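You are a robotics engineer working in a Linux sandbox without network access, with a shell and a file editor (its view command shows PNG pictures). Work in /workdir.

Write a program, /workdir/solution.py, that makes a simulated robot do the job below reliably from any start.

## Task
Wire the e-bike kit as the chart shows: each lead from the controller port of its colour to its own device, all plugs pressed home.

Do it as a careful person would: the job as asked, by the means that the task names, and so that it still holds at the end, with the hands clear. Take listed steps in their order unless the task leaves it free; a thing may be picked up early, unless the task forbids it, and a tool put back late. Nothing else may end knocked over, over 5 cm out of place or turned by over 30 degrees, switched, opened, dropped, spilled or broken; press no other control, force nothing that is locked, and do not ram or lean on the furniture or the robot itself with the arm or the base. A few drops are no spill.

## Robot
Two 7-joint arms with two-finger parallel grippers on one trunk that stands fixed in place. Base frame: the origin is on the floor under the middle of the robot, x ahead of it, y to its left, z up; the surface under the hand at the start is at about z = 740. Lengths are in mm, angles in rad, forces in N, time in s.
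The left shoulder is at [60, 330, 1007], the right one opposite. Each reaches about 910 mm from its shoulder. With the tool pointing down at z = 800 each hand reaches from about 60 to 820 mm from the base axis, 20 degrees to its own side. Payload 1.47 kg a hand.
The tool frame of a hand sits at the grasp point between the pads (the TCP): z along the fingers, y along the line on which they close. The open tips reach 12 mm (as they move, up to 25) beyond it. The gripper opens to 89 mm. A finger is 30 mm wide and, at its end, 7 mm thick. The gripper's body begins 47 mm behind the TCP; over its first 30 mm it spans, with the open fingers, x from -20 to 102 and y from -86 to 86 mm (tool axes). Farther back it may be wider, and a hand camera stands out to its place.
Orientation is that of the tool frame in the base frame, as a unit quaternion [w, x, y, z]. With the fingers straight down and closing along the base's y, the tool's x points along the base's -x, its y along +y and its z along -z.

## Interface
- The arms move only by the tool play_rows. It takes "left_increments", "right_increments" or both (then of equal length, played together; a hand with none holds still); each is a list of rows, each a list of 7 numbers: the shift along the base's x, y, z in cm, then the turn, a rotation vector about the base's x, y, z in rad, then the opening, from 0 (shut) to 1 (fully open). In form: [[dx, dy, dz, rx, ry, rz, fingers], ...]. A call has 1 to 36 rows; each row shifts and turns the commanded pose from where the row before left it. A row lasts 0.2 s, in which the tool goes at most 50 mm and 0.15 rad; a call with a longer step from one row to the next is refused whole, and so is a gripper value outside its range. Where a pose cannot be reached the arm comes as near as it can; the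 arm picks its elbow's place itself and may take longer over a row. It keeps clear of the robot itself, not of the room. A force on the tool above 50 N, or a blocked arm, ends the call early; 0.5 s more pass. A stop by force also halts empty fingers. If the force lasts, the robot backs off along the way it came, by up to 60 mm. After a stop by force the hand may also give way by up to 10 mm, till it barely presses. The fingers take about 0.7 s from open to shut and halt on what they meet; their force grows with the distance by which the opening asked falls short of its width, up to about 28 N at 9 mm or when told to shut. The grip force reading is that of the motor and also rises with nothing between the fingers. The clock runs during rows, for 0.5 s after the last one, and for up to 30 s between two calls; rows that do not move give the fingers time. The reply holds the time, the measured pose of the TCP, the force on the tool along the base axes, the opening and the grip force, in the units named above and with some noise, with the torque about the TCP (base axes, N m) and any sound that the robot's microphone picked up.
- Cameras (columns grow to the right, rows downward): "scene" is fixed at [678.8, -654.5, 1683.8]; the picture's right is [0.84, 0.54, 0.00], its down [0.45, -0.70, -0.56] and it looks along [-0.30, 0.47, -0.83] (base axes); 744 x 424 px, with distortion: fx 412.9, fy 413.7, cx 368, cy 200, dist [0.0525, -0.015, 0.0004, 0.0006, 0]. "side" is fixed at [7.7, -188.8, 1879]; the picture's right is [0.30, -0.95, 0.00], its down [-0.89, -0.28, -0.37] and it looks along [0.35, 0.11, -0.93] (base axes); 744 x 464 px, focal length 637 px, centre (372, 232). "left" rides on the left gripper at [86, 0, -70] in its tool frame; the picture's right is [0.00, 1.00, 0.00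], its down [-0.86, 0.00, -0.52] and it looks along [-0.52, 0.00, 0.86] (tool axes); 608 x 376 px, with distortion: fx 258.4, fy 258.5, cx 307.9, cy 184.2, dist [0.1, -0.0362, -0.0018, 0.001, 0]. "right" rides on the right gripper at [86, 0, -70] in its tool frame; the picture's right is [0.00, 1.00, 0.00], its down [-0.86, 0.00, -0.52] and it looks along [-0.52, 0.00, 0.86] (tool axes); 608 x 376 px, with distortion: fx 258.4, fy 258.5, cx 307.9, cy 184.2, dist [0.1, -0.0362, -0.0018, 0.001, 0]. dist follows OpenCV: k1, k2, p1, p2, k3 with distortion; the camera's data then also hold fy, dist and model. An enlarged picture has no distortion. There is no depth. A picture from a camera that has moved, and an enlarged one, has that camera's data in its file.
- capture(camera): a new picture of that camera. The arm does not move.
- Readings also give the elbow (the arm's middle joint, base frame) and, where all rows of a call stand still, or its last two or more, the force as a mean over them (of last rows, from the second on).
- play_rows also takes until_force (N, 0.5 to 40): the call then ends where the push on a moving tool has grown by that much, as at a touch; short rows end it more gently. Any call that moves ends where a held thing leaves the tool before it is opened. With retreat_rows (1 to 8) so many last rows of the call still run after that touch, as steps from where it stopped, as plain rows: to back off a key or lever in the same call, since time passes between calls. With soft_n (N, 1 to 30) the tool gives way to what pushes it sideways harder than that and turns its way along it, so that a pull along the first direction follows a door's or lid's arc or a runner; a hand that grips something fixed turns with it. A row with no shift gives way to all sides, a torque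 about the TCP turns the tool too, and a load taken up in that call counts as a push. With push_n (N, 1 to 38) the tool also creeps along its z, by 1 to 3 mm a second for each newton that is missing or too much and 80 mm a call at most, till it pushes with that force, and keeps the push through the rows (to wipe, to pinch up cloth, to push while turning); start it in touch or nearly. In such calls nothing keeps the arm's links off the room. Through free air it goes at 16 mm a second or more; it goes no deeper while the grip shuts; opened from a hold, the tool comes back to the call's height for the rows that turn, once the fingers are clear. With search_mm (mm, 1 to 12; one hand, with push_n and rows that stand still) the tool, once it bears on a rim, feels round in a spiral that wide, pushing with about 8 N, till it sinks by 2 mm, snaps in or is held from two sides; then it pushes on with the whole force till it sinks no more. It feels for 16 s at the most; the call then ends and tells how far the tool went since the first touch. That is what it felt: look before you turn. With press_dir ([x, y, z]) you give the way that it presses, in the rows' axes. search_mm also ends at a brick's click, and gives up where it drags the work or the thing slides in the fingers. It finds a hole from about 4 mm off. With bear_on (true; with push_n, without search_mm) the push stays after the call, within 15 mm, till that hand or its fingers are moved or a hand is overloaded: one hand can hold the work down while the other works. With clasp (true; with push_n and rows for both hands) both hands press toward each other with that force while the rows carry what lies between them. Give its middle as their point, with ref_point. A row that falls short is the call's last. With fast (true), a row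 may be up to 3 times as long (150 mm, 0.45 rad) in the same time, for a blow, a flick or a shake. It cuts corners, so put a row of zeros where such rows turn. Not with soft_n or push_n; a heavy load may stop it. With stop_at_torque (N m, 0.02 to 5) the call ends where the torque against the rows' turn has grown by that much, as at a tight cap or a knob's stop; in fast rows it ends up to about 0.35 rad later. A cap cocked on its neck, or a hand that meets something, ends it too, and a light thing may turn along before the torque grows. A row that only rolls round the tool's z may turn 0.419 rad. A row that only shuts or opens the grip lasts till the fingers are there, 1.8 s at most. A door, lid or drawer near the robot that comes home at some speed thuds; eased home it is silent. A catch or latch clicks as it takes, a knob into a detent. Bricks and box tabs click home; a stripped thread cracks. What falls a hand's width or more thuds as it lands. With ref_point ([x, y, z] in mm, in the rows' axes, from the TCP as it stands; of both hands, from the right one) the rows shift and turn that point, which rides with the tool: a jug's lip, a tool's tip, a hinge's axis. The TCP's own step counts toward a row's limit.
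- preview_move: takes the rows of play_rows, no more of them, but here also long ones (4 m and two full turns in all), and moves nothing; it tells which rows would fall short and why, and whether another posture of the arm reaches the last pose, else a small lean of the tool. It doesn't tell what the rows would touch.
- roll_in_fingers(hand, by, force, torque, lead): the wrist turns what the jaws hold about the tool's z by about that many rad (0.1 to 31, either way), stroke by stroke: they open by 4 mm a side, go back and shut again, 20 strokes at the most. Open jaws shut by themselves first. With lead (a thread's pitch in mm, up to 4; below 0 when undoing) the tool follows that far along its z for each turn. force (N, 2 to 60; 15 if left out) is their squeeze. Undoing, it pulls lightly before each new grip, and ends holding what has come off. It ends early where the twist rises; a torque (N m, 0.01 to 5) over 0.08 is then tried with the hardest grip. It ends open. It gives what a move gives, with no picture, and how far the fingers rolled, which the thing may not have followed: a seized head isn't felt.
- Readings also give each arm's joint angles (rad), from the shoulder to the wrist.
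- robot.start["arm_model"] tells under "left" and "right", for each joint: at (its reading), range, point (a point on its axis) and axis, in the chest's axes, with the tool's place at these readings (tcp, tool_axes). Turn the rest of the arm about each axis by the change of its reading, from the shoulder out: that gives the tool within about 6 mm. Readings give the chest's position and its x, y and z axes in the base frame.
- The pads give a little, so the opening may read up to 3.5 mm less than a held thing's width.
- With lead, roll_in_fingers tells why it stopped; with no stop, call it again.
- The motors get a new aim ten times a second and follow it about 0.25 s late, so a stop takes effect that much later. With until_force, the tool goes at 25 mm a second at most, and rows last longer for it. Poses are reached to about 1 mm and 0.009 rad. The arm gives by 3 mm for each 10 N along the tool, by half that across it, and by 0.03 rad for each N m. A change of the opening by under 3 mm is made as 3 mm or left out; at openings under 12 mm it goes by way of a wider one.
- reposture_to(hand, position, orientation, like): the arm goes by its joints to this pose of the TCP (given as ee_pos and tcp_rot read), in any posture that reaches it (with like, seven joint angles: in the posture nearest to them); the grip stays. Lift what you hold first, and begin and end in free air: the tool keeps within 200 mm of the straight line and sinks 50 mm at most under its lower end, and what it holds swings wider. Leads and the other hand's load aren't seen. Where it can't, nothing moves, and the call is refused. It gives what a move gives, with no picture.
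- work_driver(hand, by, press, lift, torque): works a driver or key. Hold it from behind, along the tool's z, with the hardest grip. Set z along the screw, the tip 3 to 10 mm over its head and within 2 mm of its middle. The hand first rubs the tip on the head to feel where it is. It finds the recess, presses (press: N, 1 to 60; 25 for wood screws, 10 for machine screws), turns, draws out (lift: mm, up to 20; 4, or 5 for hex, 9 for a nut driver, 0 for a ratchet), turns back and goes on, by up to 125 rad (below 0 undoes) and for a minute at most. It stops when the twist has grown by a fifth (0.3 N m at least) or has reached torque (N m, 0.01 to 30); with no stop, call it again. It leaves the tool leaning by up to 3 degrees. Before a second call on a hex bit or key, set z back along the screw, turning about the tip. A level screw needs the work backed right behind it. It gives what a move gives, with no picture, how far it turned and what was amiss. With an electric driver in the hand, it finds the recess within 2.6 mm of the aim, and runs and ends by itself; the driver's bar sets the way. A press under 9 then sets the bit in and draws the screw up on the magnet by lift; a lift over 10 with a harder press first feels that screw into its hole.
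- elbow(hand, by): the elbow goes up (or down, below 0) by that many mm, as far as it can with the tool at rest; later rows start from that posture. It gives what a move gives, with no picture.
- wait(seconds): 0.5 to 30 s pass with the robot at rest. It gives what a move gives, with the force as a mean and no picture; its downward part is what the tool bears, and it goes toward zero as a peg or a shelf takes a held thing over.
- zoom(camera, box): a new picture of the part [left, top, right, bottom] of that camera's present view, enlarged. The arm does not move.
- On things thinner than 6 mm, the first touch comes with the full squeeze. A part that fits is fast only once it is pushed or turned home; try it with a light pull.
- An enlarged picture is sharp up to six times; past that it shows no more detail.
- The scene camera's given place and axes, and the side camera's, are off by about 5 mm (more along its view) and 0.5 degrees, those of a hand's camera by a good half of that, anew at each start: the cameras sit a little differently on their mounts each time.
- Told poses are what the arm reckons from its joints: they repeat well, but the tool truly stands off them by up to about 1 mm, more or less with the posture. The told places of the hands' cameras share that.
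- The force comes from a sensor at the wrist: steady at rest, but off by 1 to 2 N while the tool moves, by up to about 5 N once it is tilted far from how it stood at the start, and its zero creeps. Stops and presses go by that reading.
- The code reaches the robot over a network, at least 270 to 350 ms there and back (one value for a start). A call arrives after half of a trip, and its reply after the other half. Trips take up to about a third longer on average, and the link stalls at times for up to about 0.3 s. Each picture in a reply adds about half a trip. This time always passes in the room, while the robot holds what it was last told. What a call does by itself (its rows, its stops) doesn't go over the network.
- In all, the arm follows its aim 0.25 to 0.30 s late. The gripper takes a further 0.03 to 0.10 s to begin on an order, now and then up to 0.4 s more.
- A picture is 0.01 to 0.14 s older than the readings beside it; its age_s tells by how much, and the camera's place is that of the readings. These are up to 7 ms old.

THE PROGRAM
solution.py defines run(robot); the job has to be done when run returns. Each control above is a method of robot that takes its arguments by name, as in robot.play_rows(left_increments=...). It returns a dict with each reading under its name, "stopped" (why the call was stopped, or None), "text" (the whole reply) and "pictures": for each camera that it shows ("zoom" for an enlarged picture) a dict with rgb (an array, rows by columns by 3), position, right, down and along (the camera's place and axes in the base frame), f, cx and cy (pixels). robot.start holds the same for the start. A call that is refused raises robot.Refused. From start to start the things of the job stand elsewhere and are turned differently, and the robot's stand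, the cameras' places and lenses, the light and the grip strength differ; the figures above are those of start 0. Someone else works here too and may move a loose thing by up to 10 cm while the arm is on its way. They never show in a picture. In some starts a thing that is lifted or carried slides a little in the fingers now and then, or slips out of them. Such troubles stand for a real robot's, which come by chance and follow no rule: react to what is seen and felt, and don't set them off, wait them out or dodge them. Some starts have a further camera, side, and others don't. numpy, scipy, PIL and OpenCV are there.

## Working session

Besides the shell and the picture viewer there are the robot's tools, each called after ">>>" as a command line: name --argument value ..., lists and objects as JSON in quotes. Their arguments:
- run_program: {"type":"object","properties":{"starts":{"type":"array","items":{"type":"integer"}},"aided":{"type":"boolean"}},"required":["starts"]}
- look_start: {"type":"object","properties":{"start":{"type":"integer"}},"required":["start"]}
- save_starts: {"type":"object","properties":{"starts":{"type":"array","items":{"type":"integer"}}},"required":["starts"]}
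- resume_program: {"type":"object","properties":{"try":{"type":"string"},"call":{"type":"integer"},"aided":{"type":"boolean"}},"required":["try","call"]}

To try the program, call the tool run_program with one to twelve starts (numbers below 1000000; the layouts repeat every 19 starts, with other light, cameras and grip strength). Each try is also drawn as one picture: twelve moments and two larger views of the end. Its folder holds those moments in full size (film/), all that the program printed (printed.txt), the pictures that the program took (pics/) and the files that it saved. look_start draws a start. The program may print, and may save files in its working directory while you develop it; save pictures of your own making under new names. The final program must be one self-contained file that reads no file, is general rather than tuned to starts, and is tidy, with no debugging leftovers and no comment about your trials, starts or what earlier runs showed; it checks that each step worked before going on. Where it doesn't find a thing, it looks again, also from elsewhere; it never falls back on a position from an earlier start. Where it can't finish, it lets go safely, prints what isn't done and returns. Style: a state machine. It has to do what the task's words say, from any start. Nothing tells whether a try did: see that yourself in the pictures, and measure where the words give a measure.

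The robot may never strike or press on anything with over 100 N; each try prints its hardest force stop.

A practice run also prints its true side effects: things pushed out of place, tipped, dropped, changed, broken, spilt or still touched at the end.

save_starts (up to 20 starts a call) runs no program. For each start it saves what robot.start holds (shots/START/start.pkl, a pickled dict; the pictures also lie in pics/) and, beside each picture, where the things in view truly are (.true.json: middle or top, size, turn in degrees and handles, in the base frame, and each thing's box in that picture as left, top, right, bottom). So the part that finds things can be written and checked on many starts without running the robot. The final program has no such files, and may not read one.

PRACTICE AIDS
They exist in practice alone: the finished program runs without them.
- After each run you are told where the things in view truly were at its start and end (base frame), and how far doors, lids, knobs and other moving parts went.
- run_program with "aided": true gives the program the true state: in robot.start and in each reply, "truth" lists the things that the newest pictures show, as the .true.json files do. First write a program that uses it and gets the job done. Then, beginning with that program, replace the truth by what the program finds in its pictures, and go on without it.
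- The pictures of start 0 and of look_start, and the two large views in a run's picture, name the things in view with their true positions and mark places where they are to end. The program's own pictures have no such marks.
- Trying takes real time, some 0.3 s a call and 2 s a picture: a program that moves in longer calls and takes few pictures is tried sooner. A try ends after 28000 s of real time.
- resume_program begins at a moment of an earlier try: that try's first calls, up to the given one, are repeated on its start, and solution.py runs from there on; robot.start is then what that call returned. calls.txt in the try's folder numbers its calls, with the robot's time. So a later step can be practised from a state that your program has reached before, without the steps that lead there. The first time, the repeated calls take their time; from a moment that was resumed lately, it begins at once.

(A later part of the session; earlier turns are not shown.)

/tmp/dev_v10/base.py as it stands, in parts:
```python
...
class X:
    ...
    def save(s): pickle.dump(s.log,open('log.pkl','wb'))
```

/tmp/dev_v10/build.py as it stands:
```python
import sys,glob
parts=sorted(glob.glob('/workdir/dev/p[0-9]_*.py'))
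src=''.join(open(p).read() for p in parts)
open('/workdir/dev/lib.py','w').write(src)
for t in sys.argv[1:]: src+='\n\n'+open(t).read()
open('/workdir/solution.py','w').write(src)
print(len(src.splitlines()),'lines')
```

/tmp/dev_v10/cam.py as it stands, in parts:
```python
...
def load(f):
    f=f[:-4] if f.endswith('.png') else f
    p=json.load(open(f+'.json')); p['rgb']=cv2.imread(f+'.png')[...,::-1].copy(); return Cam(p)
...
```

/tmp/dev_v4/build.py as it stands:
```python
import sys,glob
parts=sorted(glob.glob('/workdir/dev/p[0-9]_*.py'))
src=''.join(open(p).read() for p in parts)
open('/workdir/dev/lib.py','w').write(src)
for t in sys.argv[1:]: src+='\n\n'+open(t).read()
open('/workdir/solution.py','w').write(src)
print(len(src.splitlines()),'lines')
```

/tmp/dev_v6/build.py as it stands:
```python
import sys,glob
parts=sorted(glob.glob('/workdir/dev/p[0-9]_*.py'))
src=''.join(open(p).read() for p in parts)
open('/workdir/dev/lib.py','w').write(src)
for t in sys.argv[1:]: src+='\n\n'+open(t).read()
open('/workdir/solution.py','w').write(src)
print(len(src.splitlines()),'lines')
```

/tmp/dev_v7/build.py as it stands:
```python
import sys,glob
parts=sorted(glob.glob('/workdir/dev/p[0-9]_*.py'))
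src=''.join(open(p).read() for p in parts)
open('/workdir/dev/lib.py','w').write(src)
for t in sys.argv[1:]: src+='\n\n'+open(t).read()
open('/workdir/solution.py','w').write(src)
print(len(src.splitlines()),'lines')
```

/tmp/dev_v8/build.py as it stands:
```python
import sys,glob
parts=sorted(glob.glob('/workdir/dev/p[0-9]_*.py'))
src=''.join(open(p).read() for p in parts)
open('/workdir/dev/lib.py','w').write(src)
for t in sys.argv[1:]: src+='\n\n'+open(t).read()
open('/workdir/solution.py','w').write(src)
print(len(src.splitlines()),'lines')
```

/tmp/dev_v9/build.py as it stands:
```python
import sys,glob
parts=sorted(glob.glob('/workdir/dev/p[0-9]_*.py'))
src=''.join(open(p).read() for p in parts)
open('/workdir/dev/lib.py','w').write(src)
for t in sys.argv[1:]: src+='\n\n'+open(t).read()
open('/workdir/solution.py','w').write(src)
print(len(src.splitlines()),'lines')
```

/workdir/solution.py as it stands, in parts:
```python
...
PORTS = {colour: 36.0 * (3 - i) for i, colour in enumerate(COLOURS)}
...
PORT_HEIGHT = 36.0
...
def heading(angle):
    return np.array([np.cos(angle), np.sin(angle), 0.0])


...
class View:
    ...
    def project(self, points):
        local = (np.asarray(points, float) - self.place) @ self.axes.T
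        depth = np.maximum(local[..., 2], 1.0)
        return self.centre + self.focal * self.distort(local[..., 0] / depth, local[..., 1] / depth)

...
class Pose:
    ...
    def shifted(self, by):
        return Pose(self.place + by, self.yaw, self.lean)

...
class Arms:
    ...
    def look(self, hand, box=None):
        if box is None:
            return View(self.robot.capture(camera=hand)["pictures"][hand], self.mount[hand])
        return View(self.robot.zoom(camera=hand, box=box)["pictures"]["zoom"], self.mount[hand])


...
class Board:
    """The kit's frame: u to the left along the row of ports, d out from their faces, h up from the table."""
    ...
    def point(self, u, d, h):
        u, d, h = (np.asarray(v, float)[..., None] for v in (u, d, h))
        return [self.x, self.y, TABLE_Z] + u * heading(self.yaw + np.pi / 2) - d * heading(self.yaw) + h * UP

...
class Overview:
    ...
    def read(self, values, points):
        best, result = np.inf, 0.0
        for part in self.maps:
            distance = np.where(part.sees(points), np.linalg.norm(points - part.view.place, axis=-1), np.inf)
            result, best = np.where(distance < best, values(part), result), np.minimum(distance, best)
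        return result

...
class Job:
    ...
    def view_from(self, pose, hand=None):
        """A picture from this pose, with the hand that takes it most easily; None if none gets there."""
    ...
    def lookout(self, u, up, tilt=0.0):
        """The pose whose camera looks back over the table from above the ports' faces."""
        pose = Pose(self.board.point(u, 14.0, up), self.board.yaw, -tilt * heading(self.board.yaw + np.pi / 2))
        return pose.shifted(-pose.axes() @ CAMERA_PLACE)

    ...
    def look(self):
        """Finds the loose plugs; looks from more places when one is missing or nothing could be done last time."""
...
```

View /tmp/m.png

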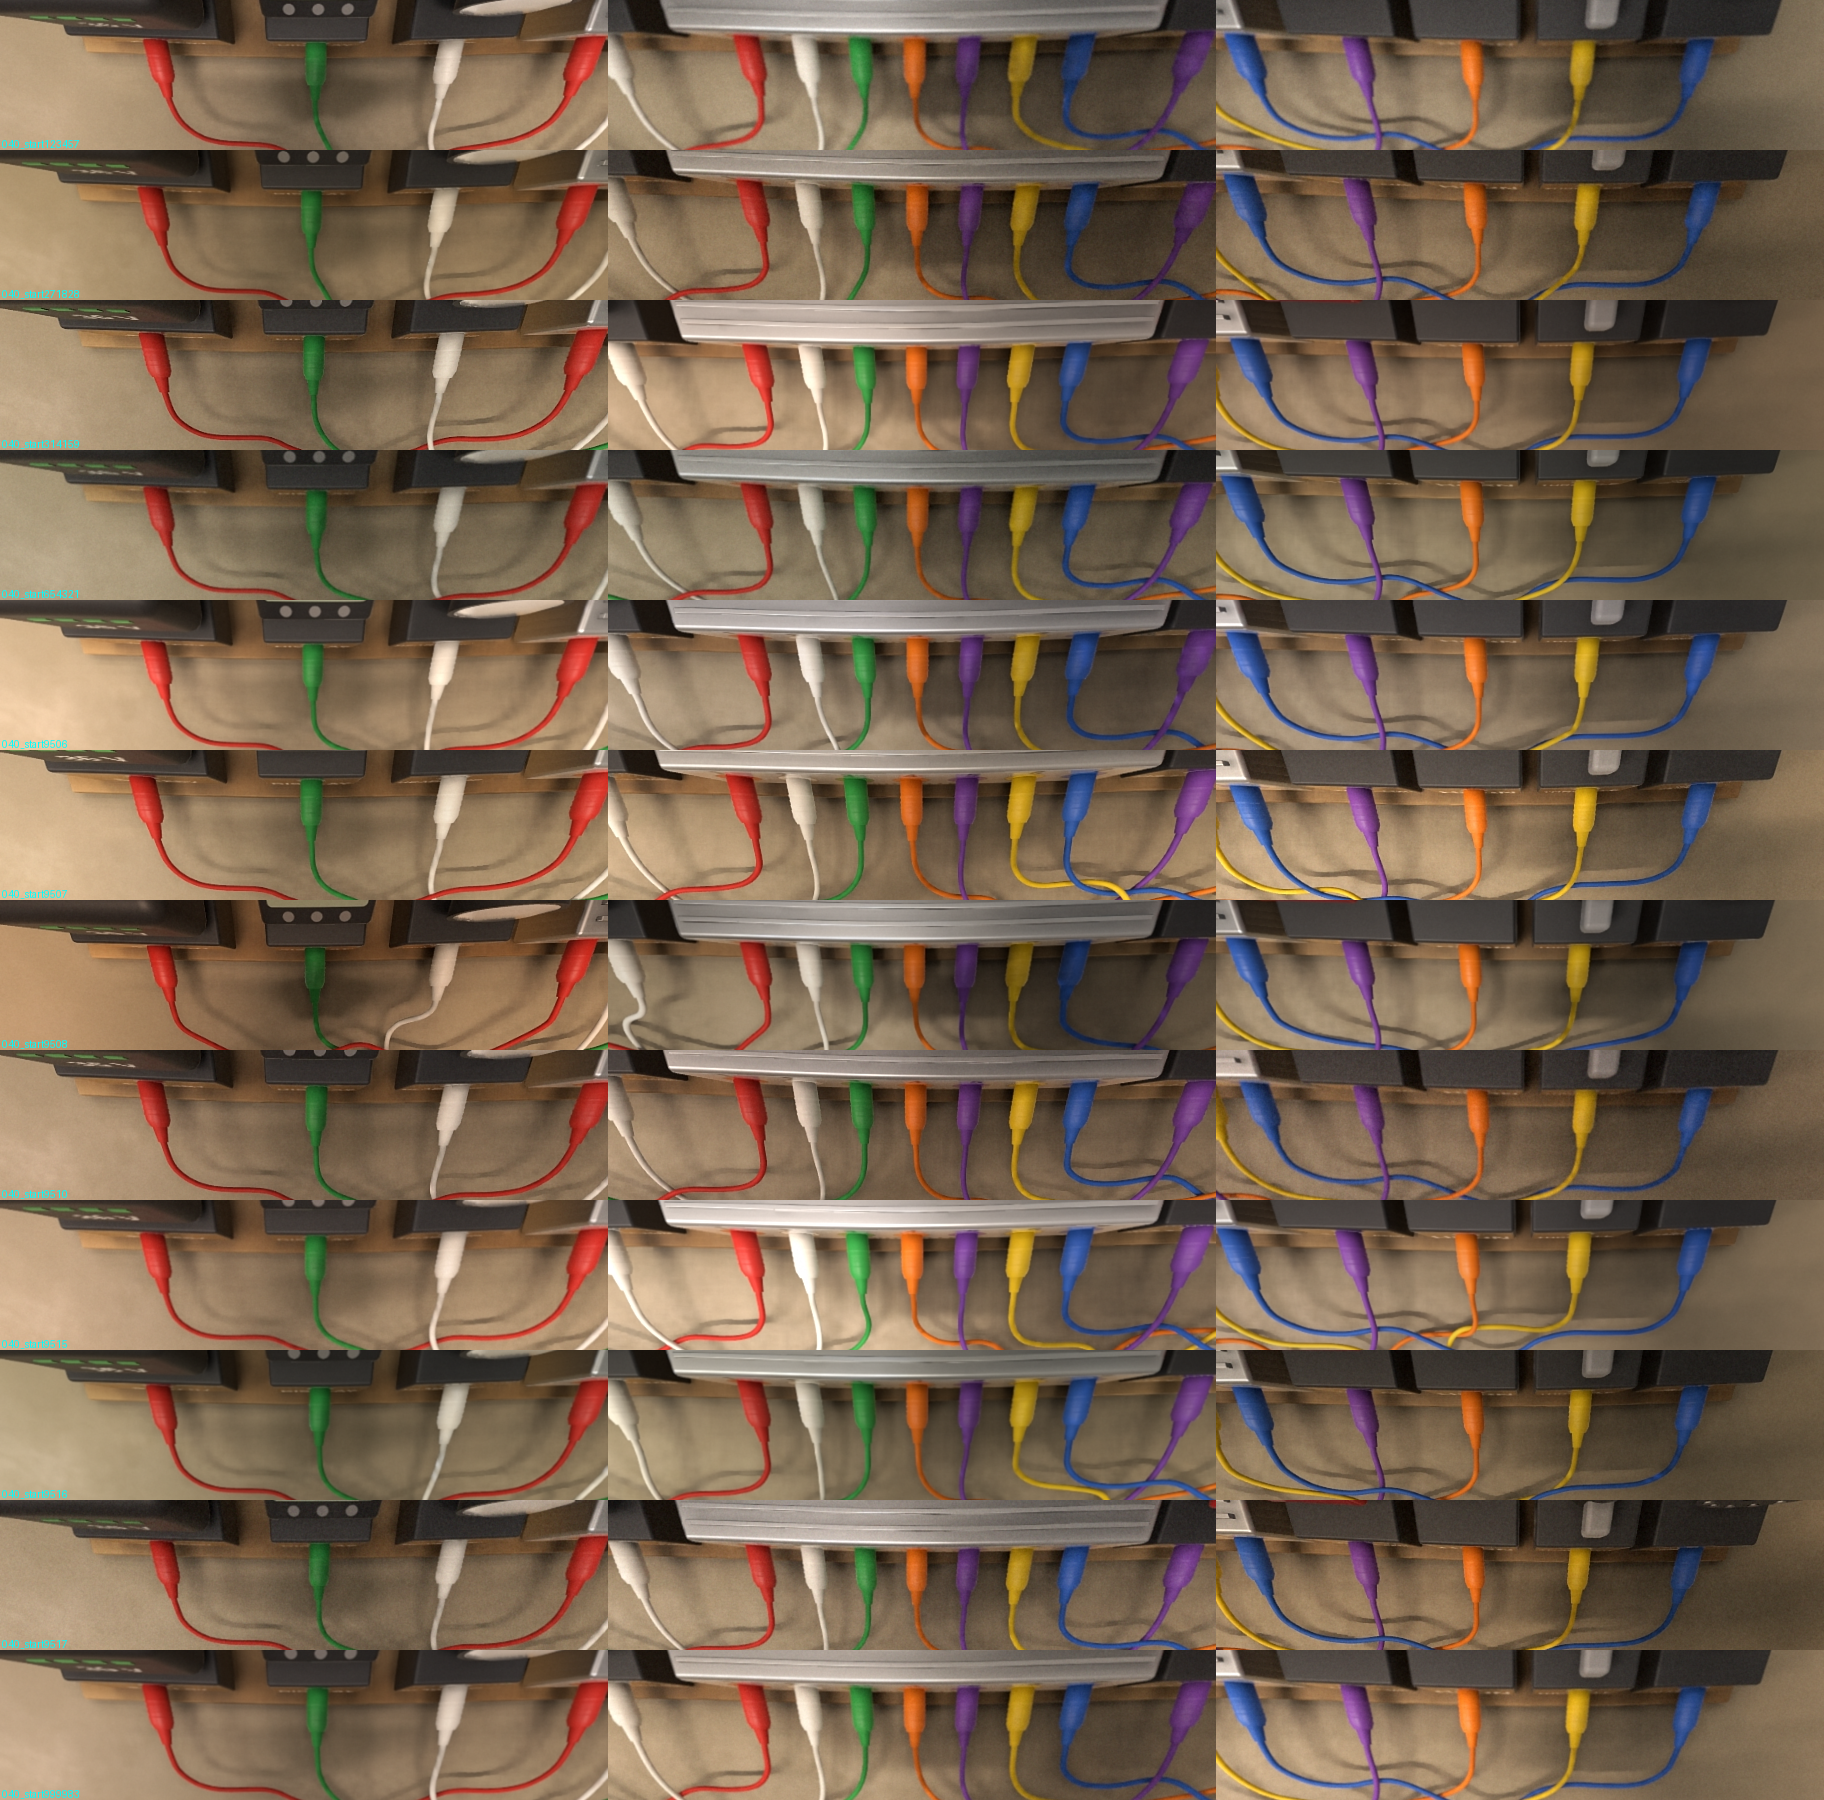

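View /workdir/runs/040_start271828/film.png

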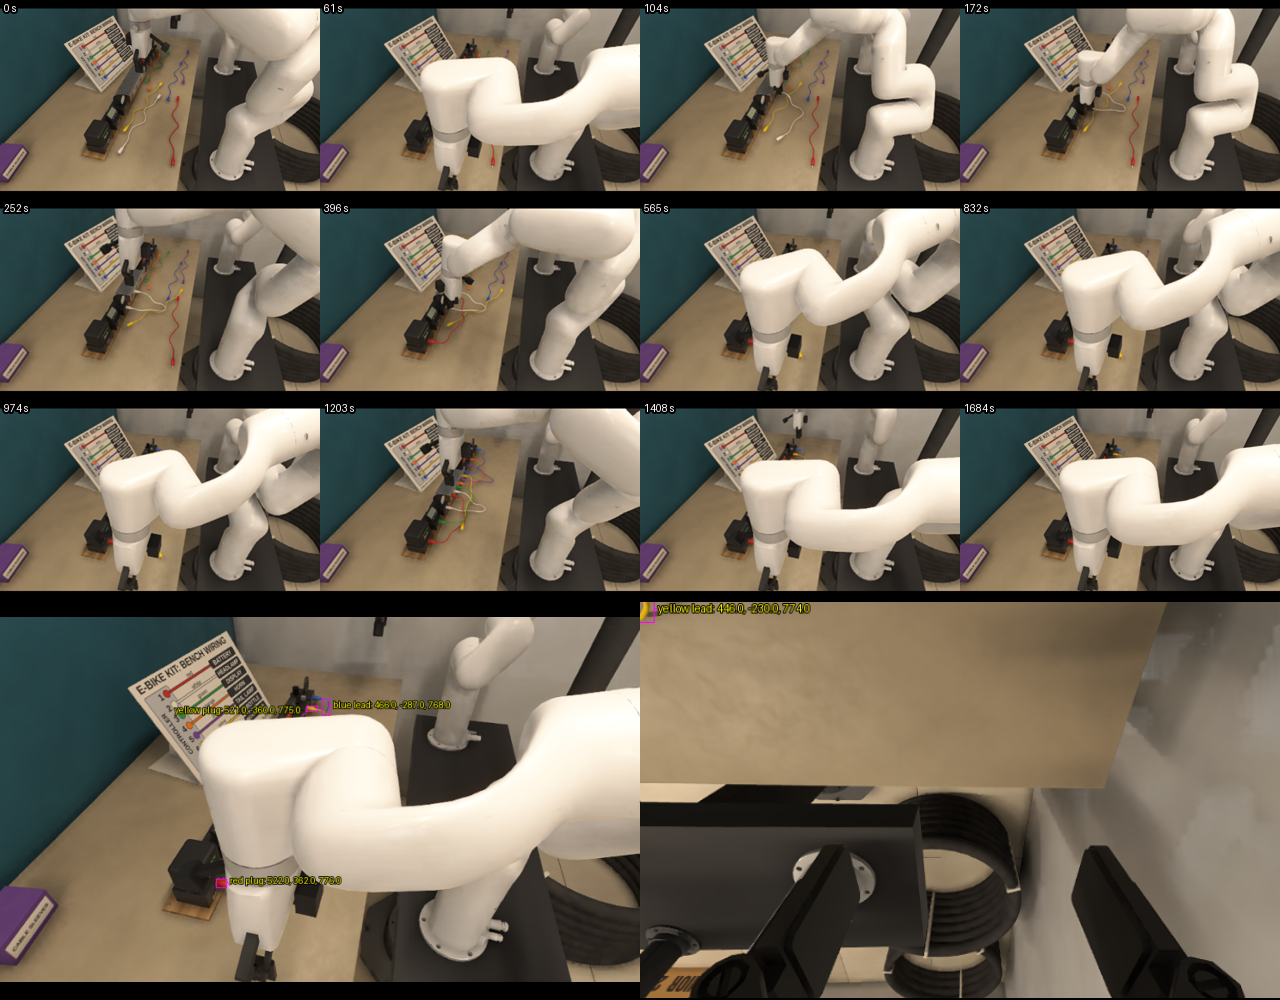

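```bash
cd /workdir && tail -12 runs/040_start271828/calls.txt; cat > /tmp/t_zoom.py <<'E'

import pickle
def run(robot):
    j=Job(robot); j.board=Board(534.0,-30.0,0.0); out=[]
    for d in (5.0,-3.0):
        pose=j.lookout(-290.,235.,0.15).shifted((14.-d)*heading(0.0))
        v=j.view_from(pose)
        for p in ('tail lamp','horn','throttle','pedal sensor'):
            c=v.project(j.board.point(PORTS[p],12.,PORT_HEIGHT))
            out.append(j.arms.look('right',[int(c[0]-51),int(c[1]-31),int(c[0]+51),int(c[1]+32)]).picture['rgb'])
    pickle.dump(out,open('zooms.pkl','wb'))
E
python3 dev/build.py /tmp/t_zoom.py
```

```text
784 1660.1 s play_rows
785 1661.2 s play_rows
786 1662.8 s play_rows
787 1667.6 s play_rows
788 1669.2 s play_rows
789 1669.5 s capture
790 1672.5 s play_rows
791 1676.7 s play_rows
792 1677.0 s capture
793 1680.7 s play_rows
794 1681.1 s capture
795 1683.9 s play_rows
1634 lines
```

>>> resume_program --try "040_start271828" --call 794

```text
start 271828: the program ran to its end; ended at 1689 s after 12 calls; force stops 0; side effects: none; picture: runs/041_start271828/film.png
truly, at the start (base frame, mm): red lead middle [288.0, 194.0, 743.0]; red plug middle [300.0, 13.0, 747.0], turned -174.0 degrees; red plug middle [262.0, 374.0, 747.0], turned 6.0 degrees; green lead middle [480.0, -277.0, 745.0]; green plug middle [509.0, -97.0, 747.0], turned -17.0 degrees; green plug middle [448.0, -455.0, 747.0], turned 174.0 degrees; white lead middle [449.0, 197.0, 743.0]; white plug middle [404.0, 21.0, 747.0], turned 167.0 degrees; white plug middle [481.0, 377.0, 747.0], turned -12.0 degrees; purple lead middle [309.0, -319.0, 743.0]; purple plug middle [293.0, -138.0, 747.0], turned 3.0 degrees; purple plug middle [311.0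, -501.0, 747.0], turned -178.0 degrees; orange lead middle [498.0, -214.0, 743.0]; orange plug middle [476.0, -34.0, 747.0], turned 5.0 degrees; orange plug middle [504.0, -395.0, 747.0], turned -177.0 degrees; yellow lead middle [467.0, 92.0, 743.0]
truly, at the end (base frame, mm): red lead middle [459.0, 220.0, 767.0]; red plug middle [522.0, 78.0, 776.0], turned -91.0 degrees; red plug middle [522.0, 362.0, 776.0], turned 86.0 degrees; green lead middle [445.0, 130.0, 767.0]; green plug middle [522.0, 255.0, 776.0], turned 92.0 degrees; white lead middle [424.0, 99.0, 757.0]; white plug middle [522.0, 42.0, 776.0], turned 98.0 degrees; white plug middle [522.0, 165.0, 776.0], turned -86.0 degrees; purple lead middle [424.0, -137.0, 759.0]; purple plug middle [522.0, -66.0, 776.0], turned 89.0 degrees; purple plug middle [522.0, -210.0, 776.0], turned -88.0 degrees; orange lead middle [449.0, -158.0, 758.0]; orange plug middle [522.0, -30.0, 776.0], turned 91.0 degrees; orange plug middle [522.0, -285.0, 776.0], turned -95.0 degrees; yellow lead middle [446.0, -230.0, 774.0]; yellow plug middle [521.0, -360.0, 775.0], turned -90.0 degrees
```

```bash
cd /workdir && cp /tmp/solution_v10.py solution.py; python3 - <<'E'
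import pickle
from PIL import Image
z=pickle.load(open('runs/041_start271828/zooms.pkl','rb'))
W,H=460,378
im=Image.new('RGB',(4*W,2*H))
for i,a in enumerate(z): im.paste(Image.fromarray(a).crop((74,0,534,378)),(W*(i%4),H*(i//4)))
im.save('/tmp/m.png')
E
```

```text
(no output)
```

View /tmp/m.png

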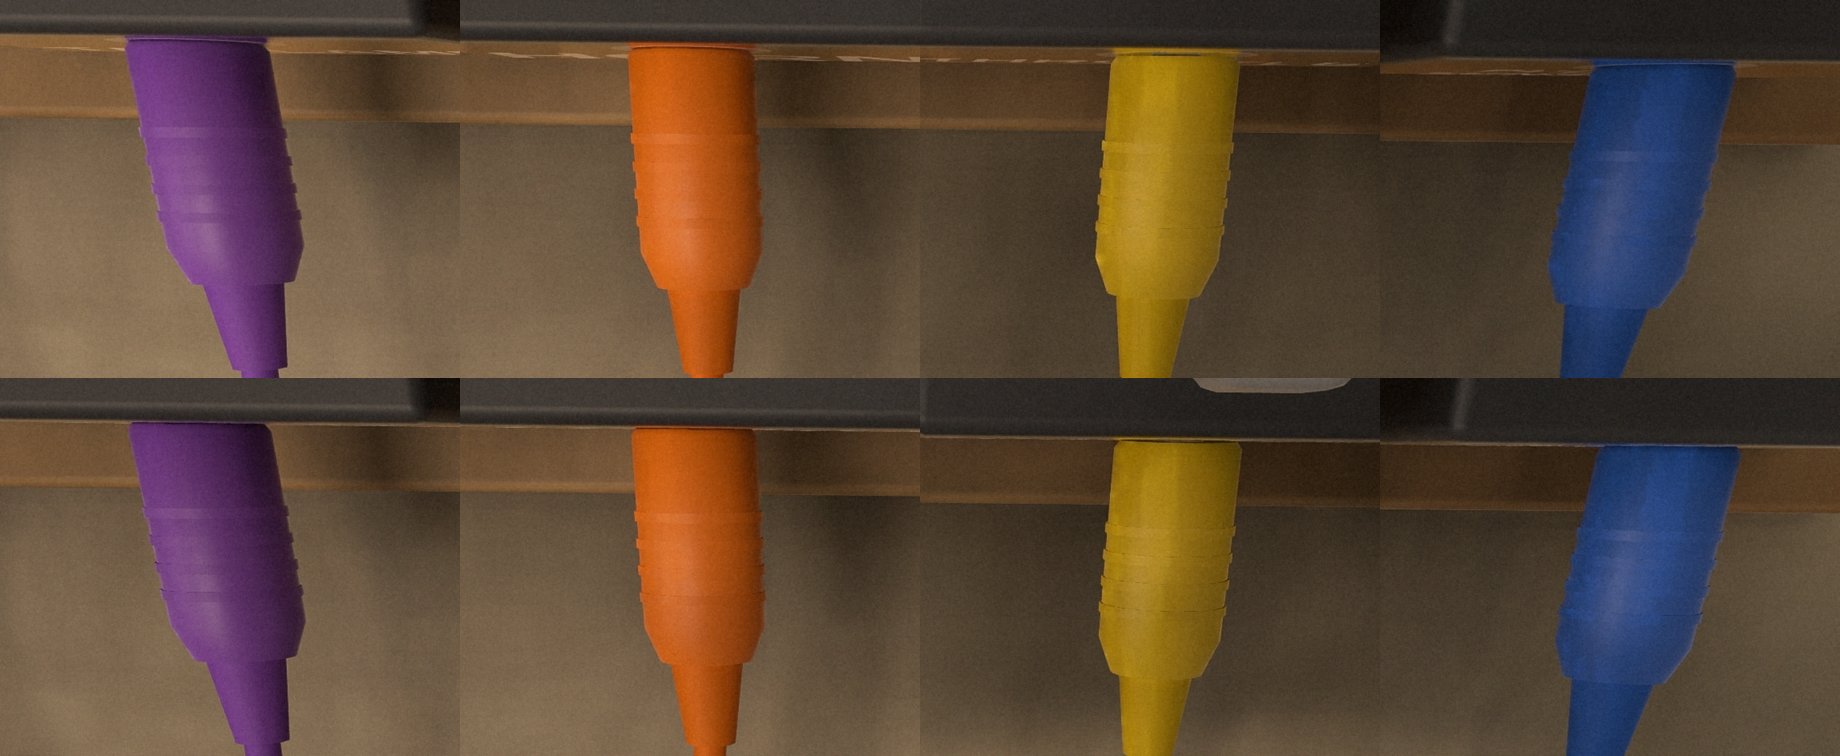

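```bash
cd /workdir && cmp solution.py runs/040_start999983/solution.py && cmp solution.py runs/039_start7600/solution.py && python3 -c "import ast;ast.parse(open('solution.py').read())" && echo "same file as tested" && tail -4 solution.py
```

```text
same file as tested


def run(robot):
    Job(robot).run()
```

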